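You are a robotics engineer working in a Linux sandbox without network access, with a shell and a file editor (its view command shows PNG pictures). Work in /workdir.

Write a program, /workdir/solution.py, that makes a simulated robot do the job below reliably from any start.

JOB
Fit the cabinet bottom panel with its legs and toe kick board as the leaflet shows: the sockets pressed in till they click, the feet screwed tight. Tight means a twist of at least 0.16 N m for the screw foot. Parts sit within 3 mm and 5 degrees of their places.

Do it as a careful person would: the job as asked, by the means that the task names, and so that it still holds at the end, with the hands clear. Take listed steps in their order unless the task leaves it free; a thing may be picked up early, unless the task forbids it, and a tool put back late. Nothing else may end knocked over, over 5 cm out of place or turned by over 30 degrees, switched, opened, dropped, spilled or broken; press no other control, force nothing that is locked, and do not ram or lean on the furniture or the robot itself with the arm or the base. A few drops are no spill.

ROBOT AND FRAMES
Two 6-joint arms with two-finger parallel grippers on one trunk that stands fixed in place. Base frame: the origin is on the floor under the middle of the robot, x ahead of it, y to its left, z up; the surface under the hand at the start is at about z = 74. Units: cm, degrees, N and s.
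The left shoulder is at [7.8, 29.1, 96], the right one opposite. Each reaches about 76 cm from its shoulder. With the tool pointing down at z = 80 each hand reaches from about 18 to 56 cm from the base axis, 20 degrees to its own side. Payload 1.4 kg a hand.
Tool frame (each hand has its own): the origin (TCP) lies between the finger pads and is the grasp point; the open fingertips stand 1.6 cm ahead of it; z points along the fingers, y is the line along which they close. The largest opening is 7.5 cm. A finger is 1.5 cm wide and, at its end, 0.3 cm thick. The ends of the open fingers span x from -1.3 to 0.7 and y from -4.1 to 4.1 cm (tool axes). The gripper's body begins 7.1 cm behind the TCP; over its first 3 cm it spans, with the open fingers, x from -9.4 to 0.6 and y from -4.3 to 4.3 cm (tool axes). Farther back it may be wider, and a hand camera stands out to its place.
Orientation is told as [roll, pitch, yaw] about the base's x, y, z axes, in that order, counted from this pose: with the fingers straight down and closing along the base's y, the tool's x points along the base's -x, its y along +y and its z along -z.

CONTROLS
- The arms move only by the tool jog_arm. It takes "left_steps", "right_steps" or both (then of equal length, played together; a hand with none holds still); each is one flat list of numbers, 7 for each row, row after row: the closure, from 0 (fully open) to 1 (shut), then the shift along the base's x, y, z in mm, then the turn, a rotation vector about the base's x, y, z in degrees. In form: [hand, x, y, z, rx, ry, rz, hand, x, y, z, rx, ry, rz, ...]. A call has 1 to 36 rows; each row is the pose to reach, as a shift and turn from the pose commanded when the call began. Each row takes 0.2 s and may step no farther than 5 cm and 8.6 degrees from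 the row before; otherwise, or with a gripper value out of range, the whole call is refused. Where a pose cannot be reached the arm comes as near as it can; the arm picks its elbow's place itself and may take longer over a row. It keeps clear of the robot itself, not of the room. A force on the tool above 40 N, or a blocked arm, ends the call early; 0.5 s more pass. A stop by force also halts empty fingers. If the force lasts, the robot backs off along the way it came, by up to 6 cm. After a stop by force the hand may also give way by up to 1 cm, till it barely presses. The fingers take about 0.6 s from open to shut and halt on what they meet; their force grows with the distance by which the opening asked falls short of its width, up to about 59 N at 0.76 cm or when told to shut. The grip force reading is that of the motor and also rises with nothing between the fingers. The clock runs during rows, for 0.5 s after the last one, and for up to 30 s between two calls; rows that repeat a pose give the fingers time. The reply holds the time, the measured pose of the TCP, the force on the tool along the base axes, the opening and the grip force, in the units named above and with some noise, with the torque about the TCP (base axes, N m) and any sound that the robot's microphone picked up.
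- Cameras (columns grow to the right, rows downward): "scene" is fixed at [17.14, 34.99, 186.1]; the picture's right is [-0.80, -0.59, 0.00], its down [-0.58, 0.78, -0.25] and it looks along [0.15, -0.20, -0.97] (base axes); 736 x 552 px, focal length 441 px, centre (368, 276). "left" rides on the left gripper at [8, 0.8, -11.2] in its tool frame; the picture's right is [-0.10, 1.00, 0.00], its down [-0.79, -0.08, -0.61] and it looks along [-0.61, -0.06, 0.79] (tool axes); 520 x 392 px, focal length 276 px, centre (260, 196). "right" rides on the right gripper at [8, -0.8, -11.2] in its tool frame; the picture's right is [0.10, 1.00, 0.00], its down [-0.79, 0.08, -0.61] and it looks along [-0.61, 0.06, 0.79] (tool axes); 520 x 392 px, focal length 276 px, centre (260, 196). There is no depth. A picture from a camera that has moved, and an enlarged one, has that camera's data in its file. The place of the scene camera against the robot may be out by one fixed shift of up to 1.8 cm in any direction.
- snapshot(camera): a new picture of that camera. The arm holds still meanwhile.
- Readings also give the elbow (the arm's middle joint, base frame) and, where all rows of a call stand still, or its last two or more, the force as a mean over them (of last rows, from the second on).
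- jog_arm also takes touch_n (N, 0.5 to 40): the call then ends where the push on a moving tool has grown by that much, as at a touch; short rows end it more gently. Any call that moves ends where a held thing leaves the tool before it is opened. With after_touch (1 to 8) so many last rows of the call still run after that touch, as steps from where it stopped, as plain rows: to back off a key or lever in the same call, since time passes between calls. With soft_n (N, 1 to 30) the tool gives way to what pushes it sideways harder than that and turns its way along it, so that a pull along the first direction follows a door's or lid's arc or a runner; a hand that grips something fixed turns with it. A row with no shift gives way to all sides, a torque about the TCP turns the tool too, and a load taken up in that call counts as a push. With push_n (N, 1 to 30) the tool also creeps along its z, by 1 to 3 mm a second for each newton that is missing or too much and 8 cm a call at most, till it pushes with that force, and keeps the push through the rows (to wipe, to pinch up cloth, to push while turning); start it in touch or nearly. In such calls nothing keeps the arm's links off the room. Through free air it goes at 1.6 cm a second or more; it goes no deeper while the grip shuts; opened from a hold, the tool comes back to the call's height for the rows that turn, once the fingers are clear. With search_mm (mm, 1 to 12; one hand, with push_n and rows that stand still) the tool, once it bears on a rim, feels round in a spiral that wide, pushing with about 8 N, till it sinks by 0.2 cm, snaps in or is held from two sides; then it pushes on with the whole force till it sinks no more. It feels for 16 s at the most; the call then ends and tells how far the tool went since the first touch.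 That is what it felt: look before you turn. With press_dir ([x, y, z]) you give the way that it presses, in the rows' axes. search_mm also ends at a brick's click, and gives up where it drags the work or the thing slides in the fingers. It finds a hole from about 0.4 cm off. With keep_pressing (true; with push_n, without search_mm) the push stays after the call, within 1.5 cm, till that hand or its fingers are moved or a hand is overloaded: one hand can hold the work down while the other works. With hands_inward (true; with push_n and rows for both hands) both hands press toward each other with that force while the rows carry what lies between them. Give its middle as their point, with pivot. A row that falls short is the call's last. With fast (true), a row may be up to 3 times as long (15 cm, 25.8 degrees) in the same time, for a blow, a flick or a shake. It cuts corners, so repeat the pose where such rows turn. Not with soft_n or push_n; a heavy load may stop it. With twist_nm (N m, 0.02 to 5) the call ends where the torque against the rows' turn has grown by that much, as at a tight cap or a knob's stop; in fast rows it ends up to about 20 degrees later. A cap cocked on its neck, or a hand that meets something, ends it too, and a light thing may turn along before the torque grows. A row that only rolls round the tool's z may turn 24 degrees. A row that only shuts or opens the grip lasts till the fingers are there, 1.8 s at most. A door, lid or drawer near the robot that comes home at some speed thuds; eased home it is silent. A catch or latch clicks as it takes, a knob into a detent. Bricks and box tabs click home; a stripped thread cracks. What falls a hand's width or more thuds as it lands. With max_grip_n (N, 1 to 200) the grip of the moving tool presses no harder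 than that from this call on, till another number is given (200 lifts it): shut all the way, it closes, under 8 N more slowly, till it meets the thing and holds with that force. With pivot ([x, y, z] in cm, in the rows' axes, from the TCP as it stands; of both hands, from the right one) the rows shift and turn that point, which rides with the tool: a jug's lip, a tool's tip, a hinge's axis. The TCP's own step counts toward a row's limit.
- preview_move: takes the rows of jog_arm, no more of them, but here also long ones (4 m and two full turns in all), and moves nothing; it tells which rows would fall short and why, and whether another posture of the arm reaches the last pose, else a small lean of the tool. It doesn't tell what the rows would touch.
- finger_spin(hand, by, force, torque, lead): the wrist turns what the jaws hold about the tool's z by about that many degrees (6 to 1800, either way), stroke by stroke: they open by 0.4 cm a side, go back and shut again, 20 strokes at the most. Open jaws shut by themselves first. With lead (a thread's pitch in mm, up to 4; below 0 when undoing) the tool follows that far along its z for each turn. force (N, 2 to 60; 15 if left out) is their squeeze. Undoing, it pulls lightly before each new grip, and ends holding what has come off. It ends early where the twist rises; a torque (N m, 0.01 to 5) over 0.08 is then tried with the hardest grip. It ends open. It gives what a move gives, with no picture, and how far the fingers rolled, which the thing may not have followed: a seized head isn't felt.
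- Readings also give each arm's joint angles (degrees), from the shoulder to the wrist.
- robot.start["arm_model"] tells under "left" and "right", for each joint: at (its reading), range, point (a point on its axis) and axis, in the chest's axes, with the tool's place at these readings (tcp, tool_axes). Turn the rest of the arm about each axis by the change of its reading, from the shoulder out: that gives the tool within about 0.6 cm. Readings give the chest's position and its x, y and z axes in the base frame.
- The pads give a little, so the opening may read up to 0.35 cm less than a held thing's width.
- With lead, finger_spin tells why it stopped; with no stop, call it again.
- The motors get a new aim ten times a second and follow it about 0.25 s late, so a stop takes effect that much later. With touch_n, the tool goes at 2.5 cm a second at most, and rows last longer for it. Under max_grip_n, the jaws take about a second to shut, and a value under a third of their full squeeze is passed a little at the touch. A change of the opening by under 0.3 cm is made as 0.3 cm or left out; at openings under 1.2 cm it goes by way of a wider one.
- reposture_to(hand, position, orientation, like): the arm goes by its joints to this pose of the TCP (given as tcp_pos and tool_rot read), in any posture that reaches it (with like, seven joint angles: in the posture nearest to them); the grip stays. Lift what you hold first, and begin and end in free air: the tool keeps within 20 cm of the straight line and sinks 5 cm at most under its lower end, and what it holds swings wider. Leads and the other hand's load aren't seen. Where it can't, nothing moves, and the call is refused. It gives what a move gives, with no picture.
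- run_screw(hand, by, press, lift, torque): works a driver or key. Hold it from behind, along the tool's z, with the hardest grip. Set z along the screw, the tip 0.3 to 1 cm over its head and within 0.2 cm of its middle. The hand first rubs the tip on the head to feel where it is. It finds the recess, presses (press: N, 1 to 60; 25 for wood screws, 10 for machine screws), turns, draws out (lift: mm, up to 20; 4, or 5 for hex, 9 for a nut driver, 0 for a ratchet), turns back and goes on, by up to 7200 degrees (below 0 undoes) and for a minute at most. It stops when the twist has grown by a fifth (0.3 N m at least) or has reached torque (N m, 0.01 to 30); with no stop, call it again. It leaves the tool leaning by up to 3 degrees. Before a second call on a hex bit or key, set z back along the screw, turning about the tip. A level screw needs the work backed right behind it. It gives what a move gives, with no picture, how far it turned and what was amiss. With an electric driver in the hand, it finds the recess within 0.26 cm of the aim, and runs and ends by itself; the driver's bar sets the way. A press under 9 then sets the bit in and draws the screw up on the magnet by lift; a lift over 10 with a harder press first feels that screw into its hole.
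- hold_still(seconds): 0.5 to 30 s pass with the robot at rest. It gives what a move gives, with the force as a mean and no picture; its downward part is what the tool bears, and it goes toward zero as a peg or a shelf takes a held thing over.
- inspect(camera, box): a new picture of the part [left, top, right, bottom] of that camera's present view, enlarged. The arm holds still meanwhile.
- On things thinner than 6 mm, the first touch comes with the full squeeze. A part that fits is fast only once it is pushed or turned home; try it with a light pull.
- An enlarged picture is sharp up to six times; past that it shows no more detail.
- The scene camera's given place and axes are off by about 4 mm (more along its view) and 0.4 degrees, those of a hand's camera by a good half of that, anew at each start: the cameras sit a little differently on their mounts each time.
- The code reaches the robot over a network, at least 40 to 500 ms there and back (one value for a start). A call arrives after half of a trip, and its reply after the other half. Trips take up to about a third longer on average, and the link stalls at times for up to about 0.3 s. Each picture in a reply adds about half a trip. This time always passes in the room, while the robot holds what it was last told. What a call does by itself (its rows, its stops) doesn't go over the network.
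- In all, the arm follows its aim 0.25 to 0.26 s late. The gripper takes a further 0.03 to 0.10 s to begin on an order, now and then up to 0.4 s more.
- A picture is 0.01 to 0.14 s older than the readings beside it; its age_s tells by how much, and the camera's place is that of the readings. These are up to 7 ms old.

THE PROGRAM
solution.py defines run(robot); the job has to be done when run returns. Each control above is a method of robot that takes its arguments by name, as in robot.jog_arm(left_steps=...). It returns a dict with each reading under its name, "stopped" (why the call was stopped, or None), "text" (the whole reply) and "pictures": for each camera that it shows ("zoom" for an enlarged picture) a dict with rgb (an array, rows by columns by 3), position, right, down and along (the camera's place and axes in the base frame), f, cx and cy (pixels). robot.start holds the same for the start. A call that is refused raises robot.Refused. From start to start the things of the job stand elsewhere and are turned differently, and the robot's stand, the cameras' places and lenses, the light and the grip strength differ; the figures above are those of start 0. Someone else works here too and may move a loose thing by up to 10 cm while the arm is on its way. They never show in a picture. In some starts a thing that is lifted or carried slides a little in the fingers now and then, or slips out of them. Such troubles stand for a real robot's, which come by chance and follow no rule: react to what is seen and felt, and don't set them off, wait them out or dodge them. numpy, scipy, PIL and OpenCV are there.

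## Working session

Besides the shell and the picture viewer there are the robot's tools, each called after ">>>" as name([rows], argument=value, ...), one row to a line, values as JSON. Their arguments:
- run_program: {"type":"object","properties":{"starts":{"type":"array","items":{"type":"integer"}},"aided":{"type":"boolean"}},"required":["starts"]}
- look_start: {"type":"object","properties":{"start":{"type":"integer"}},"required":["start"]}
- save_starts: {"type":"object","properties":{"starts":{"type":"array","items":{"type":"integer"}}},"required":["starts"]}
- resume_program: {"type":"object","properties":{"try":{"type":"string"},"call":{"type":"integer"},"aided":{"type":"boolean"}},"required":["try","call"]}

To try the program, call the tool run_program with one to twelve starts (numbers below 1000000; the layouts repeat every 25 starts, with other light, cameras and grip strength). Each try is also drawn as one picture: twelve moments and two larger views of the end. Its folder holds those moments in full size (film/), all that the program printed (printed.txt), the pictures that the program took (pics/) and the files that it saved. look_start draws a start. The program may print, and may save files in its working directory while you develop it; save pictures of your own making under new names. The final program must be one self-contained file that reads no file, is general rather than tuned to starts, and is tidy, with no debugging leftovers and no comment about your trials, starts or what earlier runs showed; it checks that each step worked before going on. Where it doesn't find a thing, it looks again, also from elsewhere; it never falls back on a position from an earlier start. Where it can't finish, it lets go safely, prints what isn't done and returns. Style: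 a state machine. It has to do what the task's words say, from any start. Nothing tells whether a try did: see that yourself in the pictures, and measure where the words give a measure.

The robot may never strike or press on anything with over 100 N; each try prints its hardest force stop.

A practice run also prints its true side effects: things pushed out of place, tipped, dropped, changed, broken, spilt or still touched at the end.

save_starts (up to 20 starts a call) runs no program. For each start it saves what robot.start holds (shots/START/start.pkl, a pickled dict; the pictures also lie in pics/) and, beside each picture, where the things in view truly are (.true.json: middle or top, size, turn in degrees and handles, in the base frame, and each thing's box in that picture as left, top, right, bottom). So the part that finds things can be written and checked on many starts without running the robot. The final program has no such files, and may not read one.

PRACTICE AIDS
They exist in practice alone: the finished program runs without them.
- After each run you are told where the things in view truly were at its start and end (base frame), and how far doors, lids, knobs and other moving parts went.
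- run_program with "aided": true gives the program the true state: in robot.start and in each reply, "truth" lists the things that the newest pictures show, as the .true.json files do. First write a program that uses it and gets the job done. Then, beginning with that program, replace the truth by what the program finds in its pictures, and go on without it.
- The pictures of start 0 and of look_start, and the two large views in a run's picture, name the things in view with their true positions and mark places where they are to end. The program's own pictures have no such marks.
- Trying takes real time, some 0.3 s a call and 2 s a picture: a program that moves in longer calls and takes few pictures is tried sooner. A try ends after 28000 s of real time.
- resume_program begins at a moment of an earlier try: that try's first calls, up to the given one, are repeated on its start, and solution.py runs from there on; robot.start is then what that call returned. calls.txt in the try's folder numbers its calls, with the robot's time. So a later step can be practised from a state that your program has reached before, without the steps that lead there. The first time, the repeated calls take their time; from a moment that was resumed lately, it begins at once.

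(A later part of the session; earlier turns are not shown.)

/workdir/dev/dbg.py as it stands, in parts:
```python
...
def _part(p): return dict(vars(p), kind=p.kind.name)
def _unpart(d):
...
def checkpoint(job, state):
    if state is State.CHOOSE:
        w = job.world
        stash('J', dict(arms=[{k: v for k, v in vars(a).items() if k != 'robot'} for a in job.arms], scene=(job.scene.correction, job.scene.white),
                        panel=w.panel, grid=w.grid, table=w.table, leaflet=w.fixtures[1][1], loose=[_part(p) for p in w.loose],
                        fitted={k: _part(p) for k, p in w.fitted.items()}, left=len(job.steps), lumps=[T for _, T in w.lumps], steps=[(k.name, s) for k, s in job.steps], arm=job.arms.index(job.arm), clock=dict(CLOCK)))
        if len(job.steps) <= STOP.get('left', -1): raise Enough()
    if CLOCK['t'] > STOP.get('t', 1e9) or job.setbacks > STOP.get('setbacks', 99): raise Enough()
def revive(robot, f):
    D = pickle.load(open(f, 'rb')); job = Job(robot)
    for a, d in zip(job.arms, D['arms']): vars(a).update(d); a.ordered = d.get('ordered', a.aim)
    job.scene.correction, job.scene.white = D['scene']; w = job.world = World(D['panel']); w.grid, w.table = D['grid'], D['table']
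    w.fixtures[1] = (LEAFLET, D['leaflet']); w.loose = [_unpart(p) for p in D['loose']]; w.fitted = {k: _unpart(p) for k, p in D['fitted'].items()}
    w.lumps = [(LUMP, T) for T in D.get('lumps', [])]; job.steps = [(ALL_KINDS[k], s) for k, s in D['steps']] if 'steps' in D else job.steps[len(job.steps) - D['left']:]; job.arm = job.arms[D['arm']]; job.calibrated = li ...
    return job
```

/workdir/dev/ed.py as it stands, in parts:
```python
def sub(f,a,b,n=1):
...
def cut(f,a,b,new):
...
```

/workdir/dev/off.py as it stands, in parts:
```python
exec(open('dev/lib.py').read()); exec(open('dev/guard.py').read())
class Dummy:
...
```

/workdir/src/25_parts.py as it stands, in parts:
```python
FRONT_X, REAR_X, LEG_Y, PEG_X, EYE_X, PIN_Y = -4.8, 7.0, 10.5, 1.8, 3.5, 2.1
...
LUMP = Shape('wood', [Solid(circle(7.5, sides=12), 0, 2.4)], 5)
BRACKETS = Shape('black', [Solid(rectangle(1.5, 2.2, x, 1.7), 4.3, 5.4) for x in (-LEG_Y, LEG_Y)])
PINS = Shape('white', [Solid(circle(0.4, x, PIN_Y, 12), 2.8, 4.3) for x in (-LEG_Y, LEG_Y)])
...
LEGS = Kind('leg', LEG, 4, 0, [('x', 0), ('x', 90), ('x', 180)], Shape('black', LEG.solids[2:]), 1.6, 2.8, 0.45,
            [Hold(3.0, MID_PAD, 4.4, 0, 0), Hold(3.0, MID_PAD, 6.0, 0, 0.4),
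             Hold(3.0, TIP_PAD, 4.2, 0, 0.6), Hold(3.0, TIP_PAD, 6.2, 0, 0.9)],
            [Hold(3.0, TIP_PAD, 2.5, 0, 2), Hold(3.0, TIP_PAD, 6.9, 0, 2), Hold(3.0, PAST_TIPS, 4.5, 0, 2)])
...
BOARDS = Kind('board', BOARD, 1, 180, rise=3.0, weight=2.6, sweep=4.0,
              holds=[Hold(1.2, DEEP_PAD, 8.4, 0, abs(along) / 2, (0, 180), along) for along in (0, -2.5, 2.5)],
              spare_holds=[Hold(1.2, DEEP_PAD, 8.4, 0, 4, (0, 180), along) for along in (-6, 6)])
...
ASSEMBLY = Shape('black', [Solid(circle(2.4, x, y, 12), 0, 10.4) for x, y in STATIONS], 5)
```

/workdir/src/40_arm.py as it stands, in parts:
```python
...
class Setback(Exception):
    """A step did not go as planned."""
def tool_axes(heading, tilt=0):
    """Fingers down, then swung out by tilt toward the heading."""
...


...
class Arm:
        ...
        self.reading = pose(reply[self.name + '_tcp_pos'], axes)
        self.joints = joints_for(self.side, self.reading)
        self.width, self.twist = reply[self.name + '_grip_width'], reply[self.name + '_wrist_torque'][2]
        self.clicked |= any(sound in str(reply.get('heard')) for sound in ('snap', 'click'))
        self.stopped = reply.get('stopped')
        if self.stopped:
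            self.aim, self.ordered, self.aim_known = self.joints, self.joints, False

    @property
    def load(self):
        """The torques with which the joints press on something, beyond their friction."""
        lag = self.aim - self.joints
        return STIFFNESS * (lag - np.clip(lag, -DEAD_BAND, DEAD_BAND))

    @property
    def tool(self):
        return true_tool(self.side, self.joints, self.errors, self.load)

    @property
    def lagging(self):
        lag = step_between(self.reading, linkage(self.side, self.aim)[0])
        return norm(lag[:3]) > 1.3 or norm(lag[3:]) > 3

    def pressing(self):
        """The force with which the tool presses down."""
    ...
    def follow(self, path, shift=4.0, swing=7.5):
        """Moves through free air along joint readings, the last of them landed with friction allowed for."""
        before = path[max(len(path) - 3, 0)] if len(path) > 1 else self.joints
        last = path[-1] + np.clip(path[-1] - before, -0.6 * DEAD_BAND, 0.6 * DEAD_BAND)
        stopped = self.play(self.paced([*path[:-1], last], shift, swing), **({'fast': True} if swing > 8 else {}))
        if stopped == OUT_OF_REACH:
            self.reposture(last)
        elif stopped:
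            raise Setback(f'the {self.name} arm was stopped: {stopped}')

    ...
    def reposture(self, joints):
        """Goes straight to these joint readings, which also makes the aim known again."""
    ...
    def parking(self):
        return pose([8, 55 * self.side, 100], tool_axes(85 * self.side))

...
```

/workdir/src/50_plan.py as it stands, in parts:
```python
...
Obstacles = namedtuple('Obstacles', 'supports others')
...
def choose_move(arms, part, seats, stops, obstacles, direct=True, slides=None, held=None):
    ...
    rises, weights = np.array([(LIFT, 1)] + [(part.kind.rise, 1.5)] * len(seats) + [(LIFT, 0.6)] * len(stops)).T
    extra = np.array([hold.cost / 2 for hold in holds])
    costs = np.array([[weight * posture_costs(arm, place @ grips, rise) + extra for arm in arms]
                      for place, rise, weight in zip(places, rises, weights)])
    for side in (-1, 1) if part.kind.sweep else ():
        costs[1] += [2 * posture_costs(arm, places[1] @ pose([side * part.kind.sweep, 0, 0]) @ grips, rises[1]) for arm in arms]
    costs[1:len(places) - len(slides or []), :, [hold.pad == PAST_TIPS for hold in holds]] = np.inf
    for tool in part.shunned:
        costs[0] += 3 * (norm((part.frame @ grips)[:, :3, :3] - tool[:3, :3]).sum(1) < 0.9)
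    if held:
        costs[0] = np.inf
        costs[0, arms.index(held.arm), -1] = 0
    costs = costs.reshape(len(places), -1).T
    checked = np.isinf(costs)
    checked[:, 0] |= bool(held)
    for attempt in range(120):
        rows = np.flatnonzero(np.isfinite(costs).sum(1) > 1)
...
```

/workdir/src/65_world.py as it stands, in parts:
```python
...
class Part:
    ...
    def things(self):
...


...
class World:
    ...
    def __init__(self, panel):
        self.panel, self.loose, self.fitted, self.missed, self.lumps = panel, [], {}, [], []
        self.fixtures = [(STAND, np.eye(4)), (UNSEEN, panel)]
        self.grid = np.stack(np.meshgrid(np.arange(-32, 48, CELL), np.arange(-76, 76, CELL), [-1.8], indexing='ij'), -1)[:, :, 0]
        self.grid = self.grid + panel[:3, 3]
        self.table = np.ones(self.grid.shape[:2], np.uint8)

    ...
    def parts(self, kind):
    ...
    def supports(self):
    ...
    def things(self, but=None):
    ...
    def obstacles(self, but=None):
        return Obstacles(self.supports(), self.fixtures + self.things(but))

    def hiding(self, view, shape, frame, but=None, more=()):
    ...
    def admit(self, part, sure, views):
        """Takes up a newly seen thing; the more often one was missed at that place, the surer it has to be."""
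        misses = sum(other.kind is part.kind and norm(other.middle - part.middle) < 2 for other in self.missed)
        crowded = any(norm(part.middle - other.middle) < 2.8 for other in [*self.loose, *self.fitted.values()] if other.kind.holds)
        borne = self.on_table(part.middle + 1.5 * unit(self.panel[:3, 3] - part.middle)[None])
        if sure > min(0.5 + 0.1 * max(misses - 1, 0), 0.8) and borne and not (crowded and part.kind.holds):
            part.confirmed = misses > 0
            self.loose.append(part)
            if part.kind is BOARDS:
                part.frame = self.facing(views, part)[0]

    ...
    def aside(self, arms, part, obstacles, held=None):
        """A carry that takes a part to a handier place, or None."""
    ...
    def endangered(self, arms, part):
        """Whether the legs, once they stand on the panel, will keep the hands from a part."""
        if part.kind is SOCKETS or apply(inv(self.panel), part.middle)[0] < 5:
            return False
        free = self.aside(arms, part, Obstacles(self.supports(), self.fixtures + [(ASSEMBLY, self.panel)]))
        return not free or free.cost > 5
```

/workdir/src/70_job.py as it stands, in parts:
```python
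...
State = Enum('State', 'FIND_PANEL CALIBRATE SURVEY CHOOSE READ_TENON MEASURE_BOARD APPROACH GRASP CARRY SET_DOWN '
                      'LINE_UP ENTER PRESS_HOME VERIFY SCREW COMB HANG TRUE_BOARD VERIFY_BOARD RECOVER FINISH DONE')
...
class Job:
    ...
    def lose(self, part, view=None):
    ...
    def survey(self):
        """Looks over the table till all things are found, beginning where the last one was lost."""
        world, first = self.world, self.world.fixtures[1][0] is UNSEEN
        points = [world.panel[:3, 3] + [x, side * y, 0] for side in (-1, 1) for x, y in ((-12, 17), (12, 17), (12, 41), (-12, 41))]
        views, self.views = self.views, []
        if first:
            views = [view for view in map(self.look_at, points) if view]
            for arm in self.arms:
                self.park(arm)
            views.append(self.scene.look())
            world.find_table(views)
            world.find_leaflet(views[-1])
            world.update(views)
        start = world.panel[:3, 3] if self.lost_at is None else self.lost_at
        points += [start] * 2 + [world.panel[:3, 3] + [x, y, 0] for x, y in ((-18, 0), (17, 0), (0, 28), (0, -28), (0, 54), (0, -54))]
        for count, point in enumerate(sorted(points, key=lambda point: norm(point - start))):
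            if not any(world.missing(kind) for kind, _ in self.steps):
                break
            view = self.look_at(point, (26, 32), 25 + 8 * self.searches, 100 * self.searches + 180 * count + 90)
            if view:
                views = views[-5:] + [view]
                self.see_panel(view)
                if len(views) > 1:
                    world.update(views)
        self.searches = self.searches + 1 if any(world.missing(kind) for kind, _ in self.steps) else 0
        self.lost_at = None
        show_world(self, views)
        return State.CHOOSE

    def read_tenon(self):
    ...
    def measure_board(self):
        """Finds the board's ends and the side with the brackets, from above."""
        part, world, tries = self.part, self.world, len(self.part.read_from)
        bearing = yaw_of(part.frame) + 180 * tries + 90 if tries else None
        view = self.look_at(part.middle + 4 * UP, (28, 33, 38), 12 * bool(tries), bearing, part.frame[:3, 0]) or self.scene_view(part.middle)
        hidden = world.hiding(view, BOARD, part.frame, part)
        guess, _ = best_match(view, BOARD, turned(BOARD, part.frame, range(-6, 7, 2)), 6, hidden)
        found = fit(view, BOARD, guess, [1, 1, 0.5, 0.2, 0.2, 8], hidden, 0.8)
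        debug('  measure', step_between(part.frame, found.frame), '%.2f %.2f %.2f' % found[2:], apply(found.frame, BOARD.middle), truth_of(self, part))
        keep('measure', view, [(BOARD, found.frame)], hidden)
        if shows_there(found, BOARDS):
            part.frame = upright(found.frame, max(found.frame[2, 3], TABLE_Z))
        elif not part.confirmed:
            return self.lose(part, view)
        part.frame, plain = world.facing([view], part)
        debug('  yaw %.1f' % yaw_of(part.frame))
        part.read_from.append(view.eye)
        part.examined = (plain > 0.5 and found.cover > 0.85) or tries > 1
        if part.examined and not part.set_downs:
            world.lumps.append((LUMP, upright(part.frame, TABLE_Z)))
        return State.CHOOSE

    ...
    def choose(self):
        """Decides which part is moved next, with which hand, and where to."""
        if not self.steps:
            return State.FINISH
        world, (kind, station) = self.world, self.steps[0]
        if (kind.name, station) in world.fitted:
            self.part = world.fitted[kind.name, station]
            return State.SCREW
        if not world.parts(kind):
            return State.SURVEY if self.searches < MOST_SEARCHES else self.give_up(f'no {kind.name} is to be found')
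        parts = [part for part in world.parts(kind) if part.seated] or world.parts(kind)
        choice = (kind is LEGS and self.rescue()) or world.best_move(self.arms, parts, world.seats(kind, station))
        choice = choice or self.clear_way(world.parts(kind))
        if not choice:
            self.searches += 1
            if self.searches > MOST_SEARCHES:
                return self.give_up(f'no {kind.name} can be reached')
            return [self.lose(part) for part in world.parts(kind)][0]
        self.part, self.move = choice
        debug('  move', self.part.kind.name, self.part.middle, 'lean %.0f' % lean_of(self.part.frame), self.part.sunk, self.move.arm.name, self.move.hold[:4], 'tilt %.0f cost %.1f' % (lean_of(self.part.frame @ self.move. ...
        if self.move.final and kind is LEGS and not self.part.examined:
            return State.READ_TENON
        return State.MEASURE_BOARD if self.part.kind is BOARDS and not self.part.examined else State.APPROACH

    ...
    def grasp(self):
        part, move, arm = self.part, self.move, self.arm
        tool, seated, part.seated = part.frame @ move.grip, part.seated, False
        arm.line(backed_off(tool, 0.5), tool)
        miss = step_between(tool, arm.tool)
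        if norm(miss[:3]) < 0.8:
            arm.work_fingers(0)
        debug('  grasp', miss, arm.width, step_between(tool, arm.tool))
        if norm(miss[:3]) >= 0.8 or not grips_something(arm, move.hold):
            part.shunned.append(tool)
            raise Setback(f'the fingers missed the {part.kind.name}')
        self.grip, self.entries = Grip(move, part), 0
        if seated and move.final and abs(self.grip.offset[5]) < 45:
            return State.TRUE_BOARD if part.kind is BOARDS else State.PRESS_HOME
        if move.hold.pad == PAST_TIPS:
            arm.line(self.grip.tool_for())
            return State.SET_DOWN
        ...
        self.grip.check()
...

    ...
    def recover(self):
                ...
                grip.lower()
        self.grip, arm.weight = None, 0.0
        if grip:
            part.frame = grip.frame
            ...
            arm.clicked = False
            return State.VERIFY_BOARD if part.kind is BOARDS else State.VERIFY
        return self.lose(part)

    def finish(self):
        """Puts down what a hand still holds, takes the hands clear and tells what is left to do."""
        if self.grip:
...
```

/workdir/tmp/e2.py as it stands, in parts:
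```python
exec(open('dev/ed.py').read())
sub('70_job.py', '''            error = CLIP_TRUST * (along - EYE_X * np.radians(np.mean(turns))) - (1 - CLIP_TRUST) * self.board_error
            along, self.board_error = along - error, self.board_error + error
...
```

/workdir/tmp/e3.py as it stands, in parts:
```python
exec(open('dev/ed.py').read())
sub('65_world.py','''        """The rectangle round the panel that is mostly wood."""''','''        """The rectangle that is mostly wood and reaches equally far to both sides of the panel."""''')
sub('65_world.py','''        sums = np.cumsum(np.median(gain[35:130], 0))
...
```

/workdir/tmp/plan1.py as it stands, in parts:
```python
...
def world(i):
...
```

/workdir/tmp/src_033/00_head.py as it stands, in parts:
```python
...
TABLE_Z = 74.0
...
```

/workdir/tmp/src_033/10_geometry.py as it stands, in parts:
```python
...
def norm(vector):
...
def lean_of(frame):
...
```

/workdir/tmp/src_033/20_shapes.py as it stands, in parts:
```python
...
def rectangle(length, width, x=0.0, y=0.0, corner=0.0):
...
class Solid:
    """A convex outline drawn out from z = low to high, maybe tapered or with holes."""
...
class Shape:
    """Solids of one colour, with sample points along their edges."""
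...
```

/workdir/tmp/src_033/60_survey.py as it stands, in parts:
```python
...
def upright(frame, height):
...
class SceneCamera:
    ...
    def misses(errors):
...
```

View /workdir/tmp/m.png

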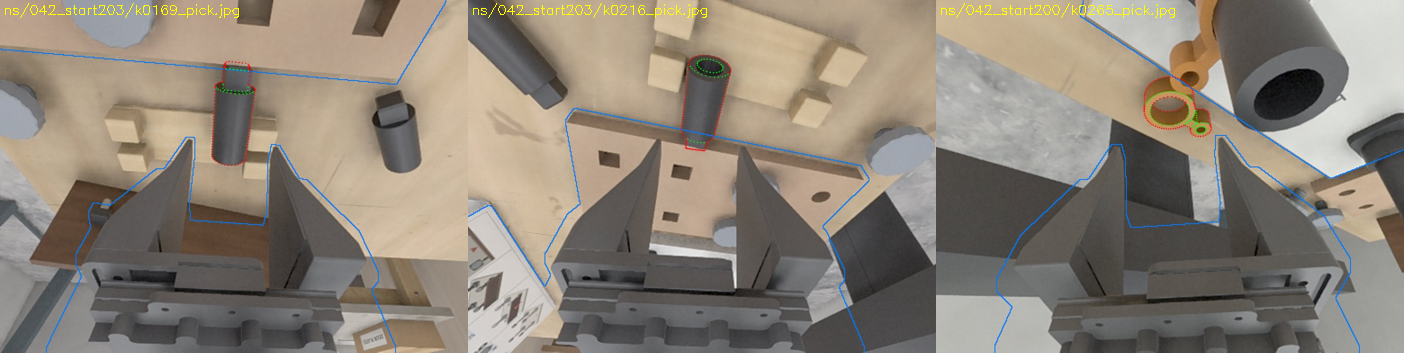

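```bash
cd /workdir; rm -rf tmp/src_042; cp -r src tmp/src_042; python - <<'E'
exec(open('dev/ed.py').read())
# parking away from the joint limit; go on along the path after a short row
sub('40_arm.py','tool_axes(85 * self.side))','tool_axes(85 * self.side, 8))')
sub('40_arm.py','''            self.reposture(last)
        elif''','''            rest = path[norm(np.array(path) - self.joints).argmin() + 2:] or [last]
            self.reposture(rest[0])
            if len(rest) > 1:
                self.follow(rest[1:], shift, swing)
        elif''')
# rack, room round the board
sub('25_parts.py','BRACKETS = ','''RACK = Shape('wood', [Solid(rectangle(14, 6), 0, 2.4)], 5)
BRACKETS = ''')
sub('25_parts.py','SLAB = ','''BOARD_ROOM = Shape('brown', [Solid(rectangle(31, 2.4), 0, 10.2)] + [Solid(rectangle(2.7, 2.8, x, 2), 2.2, 6) for x in (-LEG_Y, LEG_Y)], 5)
SLAB = ''')
sub('65_world.py','self.missed, self.lumps = panel, [], {}, [], []','self.missed, self.lumps, self.racks = panel, [], {}, [], [], []')
sub('65_world.py','''        return Obstacles(self.supports(), self.fixtures + self.things(but))
''','''        """What the hand keeps clear of; a standing board gets more room, as it topples at a touch."""
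        boards = [(BOARD_ROOM, part.frame) for part in self.parts(BOARDS) if part is not but and not part.fallen]
        return Obstacles(self.supports(), self.fixtures + self.racks + boards + self.things(but))
''')
sub('65_world.py','''    @property
    def needs_stop(self):
        """A leg's tenon can only be read while it stands where a camera gets near."""
        return self.kind is LEGS and (lean_of(self.frame) > 20 or self.out_of_sight)
''','''    @property
    def fallen(self):
        return self.kind is BOARDS and lean_of(self.frame) > 8

    @property
    def needs_stop(self):
        """A leg's tenon can only be read while it stands where a camera gets near; a fallen board is stood up first."""
        return self.fallen or (self.kind is LEGS and (lean_of(self.frame) > 20 or self.out_of_sight))
''')
cut('65_world.py','        misses = sum(other.kind is part.kind','        crowded = any','''        misses = [other for other in self.missed if other.kind is part.kind and norm(other.middle - part.middle) < 2]
''')
sub('65_world.py','''max(misses - 1, 0), 0.8) and borne and not (crowded and part.kind.holds):
            part.confirmed = misses > 0
''','''max(len(misses) - 1, 0), 0.8) and borne and not (crowded and part.kind.holds):
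            part.confirmed, part.shunned = bool(misses), misses[-1].shunned if misses else []
''')
sub('65_world.py','''        free = self.aside(arms, part, Obstacles(self.supports(), self.fixtures + [(ASSEMBLY, self.panel)]))
        return not free or free.cost > 5''','''        later = self.aside(arms, part, Obstacles(self.supports(), self.fixtures + [(ASSEMBLY, self.panel)]))
        if not later or later.cost <= 5:
            return not later
        now = self.aside(arms, part, Obstacles(self.supports(), self.fixtures))
        return bool(now) and later.cost > now.cost + 1''')
sub('70_job.py','''        if part.examined and not part.set_downs:
            world.lumps.append((LUMP, upright(part.frame, TABLE_Z)))
''','')
sub('70_job.py','''        self.lost_at = None
        show_world''','''        self.lost_at = None
        if first:
            world.racks = [(RACK, upright(part.frame, TABLE_Z)) for part in world.parts(BOARDS)]
        show_world''')
sub('70_job.py','''            self.searches += 1
            if self.searches > MOST''','''            self.searches, world.racks = self.searches + 1, []
            if self.searches > MOST''')
sub('70_job.py','''            part.shunned.append(tool)
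            raise Setback(f'the fingers missed''','''            raise Setback(f'the fingers missed''')
sub('70_job.py','''        self.grip, arm.weight = None, 0.0
''','''        self.grip, arm.weight, shut = None, 0.0, arm.closure == 1
''')
sub('70_job.py','''else State.VERIFY
        return self.lose(part)
''','''else State.VERIFY
        if not grip:
            part.shunned.append(part.frame @ self.move.grip)
        return self.lose(part) if grip or shut else State.CHOOSE
''')
sub('50_plan.py','costs[0] += 3 * (norm(','costs[0] += 4 * (norm(')
sub('dev/guard.py',"lumps=[T for _, T in w.lumps],","lumps=[T for _, T in w.lumps], racks=[T for _, T in w.racks], missed=[_part(p) for p in w.missed],")
sub('dev/guard.py',"    w.lumps = [(LUMP, T)","    w.racks = [(RACK, T) for T in D.get('racks', [])]; w.missed = [_unpart(p) for p in D.get('missed', [])]\n    w.lumps = [(LUMP, T)")
E
sed -n 60,145p src/60_survey.py
```

```text
                    key=lambda result: result.support)
        if found.support < 0.5:
            return None
        middle = found.frame[:3, 3]
        self.correction = shifted(self.correction, (middle - view.eye) * (PANEL_Z - middle[2]) / (middle - view.eye)[2])
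        return upright(pose(view.lift(view.project(middle), PANEL_Z), found.frame[:3, :3]), PANEL_Z)


def camera_in_tool(side):
    along, right = np.array([-0.61, -0.06 * side, 0.79]), np.array([-0.1 * side, 1, 0])
    return pose([8, 0.8 * side, -11.2], Rotation.from_matrix(np.array([right, np.cross(along, right), along]).T).as_matrix())


def viewpoints(arm, point, distances, obstacles, lowest):
    """Free tool poses from which the hand's camera looks at a point, just past the fingertips."""
    heading, tilt, roll, distance = np.array(list(itertools.product(range(-180, 180, 15), range(-15, 70, 10), (-20, 0, 20), distances))).T
    axes = tool_axes(heading, tilt) @ rot_about('x', roll)
    camera = camera_in_tool(arm.side)
    tools = pose(point - (axes @ (camera[:3, 3] + distance[:, None] * (camera[:3, :3] @ unit(np.array([0, -0.25, 1]))))[..., None])[..., 0], axes)
    tools = tools[(tools[:, 2, 3] > lowest) & (joint_margin(arm.joints_near(tools)) > 15)]
    if len(tools):
        tools = tools[clearance(*robot_points(arm.side, tools, FULL_OPENING), obstacles.supports + obstacles.others, table=True) > 2.9]
    return tools


def calibration_poses(arm, panel, obstacles, count=6):
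    """Views of the panel that tell the most about the arm's errors, in an order that keeps the way short."""
    tools = viewpoints(arm, panel[:3, 3], (26, 33, 41, 50), obstacles, TABLE_Z + 15)
    tools = tools[::len(tools) // 250 + 1]
    if len(tools) < count:
        return tools
    joints, slopes = arm.joints_near(tools), []
    for tool, angles in zip(tools, joints):
        turning = jacobian(arm.side, angles, panel[:3, 3]).T * np.c_[[np.radians(100) / 0.06] * 3 + [1 / 0.12] * 3]
        shifting = np.r_[np.eye(3) / 0.06, np.zeros((3, 3))]
        blur = max(norm(apply(tool, camera_in_tool(arm.side)[:3, 3]) - panel[:3, 3]) / 33, 1) ** 2
        slopes.append(np.c_[turning, turning * weight_torques(arm.side, angles), shifting] * ERROR_SPREAD[:15] / blur)
    known, chosen = np.eye(15), []
    for _ in range(count):
        chosen.append(max(set(range(len(tools))) - set(chosen), key=lambda k: np.linalg.slogdet(known + slopes[k].T @ slopes[k])[1]))
        known = known + slopes[chosen[-1]].T @ slopes[chosen[-1]]
    order = min(itertools.permutations(chosen), key=lambda order: abs(np.diff([arm.joints, *joints[list(order)]], axis=0)).max(1).sum())
    return tools[list(order)]


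def sight_panel(view, panel):
    """The panel as an arm with unknown errors sees it; the fit begins from several places."""
    guess, _ = best_match(view, PANEL, turned(PANEL, panel, range(-6, 7, 3)), 4, view.hidden)
    fits = []
    for start in [guess] + [shifted(panel, [x, y, 0]) for y in (0, -2.5, 2.5, -5, 5) for x in (-1.5, 1.5)]:
        fits.append(fit(view, PANEL, start, [2, 2, 1.5, 3, 3, 4], reach=1.6))
        if fits[-1].support > 0.8:
            break
    return fit(view, PANEL, max(fits, key=lambda result: result.support).frame, [2, 2, 1.5, 3, 3, 4], reach=1.0)


def calibrate(arm, panel, obstacles):
    """Fits the arm's errors and its camera's mount to several views of the panel and of its own fingertips."""
    sightings, mounts = [], []

    def misses(errors):
        parts = [(errors - ERROR_MEAN) / ERROR_SPREAD]
        for joints, seen, weight in sightings:
            frame = true_tool(arm.side, joints, errors) @ nudged(np.eye(4), errors[18:]) @ arm.mount @ seen
            parts.append(weight @ step_between(panel, frame))
        return np.concatenate(parts)

    for tool in calibration_poses(arm, panel, obstacles):
        travel(arm, tool, obstacles)
        view, tool = arm.look(), arm.tool
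        if not sightings:
            arm.white = view.white = white_in(view, panel)
        found = sight_panel(view, panel)
        roots = cv2.dilate(view.paint(np.zeros_like(view.hidden), gripper_body(arm.width), tool), np.ones((13, 13), np.uint8))
        tips = fit(view, fingertips(arm.width), tool, [0.3, 0.3, 0.3, 0.2, 0.2, 0.2], roots, 0.5, tool[:3, :3])
        debug('cal', arm.name, arm.joints, step_between(panel, found.frame), '%.2f %.2f' % (found.support, tips.support), step_between(np.eye(4), inv(tips.frame) @ tool))
        if found.support > 0.66:
            spread = np.linalg.inv(found.information + 1e-3 * np.eye(6)) + np.diag([0.04] * 3 + [0.1] * 3) ** 2
            correction = tool @ nudged(np.eye(4), arm.errors[18:]) @ arm.mount
            sightings.append((arm.joints, inv(correction) @ found.frame, np.linalg.cholesky(np.linalg.inv(spread)).T))
        if tips.support > 0.75:
            mounts.append(step_between(np.eye(4), inv(tips.frame) @ tool @ nudged(np.eye(4), arm.errors[18:]) @ arm.mount))
            arm.mount = nudged(np.eye(4), np.median(mounts, 0))
        arm.errors = least_squares(misses, arm.errors, x_scale=ERROR_SPREAD, loss='soft_l1', f_scale=2, max_nfev=8).x
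    debug('errors', arm.errors, np.median(mounts, 0), misses(arm.errors)[24:].reshape(-1, 6))
    return len(sightings) >= 4Traceback (most recent call last):
  File "<stdin>", line 71, in <module>
  File "<string>", line 3, in sub
AssertionError: ('dev/guard.py', 'lumps=[T for _, T in w.lumps],')
```

```bash
cd /workdir && wc -l src/*.py dev/*.py && cat dev/mk.sh && grep -n "lumps=\[T for" -r dev src
```

```text
    18 src/00_head.py
    76 src/10_geometry.py
    94 src/20_shapes.py
    80 src/25_parts.py
   184 src/30_vision.py
   273 src/40_arm.py
   263 src/50_plan.py
   145 src/60_survey.py
   300 src/65_world.py
   213 src/68_grip.py
   778 src/70_job.py
   112 dev/base0.py
    60 dev/cal1.py
    31 dev/cal2.py
     7 dev/data.py
   109 dev/dbg.py
    42 dev/dims.py
    15 dev/dims2.py
    29 dev/dims3.py
    24 dev/e1.py
    30 dev/e2.py
    33 dev/e3.py
    18 dev/e4.py
    16 dev/e5.py
     7 dev/ed.py
    21 dev/exp_land.py
    15 dev/fing.py
    11 dev/fr.py
    10 dev/fr2.py
    49 dev/guard.py
    20 dev/kin0.py
    27 dev/lib.py
    28 dev/log.py
    26 dev/m_panel.py
    75 dev/mock.py
     6 dev/off.py
     9 dev/t1.py
    10 dev/t_ik.py
    85 dev/x0.py
    39 dev/x1.py
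    19 dev/x2.py
    31 dev/x3.py
    11 dev/x4.py
    35 dev/x5.py
  3484 total
#!/bin/bash
# usage: mk.sh "left=11, t=900"
cd /workdir; (cat src/*.py dev/dbg.py; echo "STOP.update($1)"; cat dev/guard.py) > solution.py; python -m py_compile solution.py && echo built; python -m pyflakes solution.py 2>/dev/null | head
dev/dbg.py:100:                        fitted={k: _part(p) for k, p in w.fitted.items()}, left=len(job.steps), lumps=[T for _, T in w.lumps], steps=[(k.name, s) for k, s in job.steps], arm=job.arms.index(job.arm), clock=dict(CLOCK)))
```

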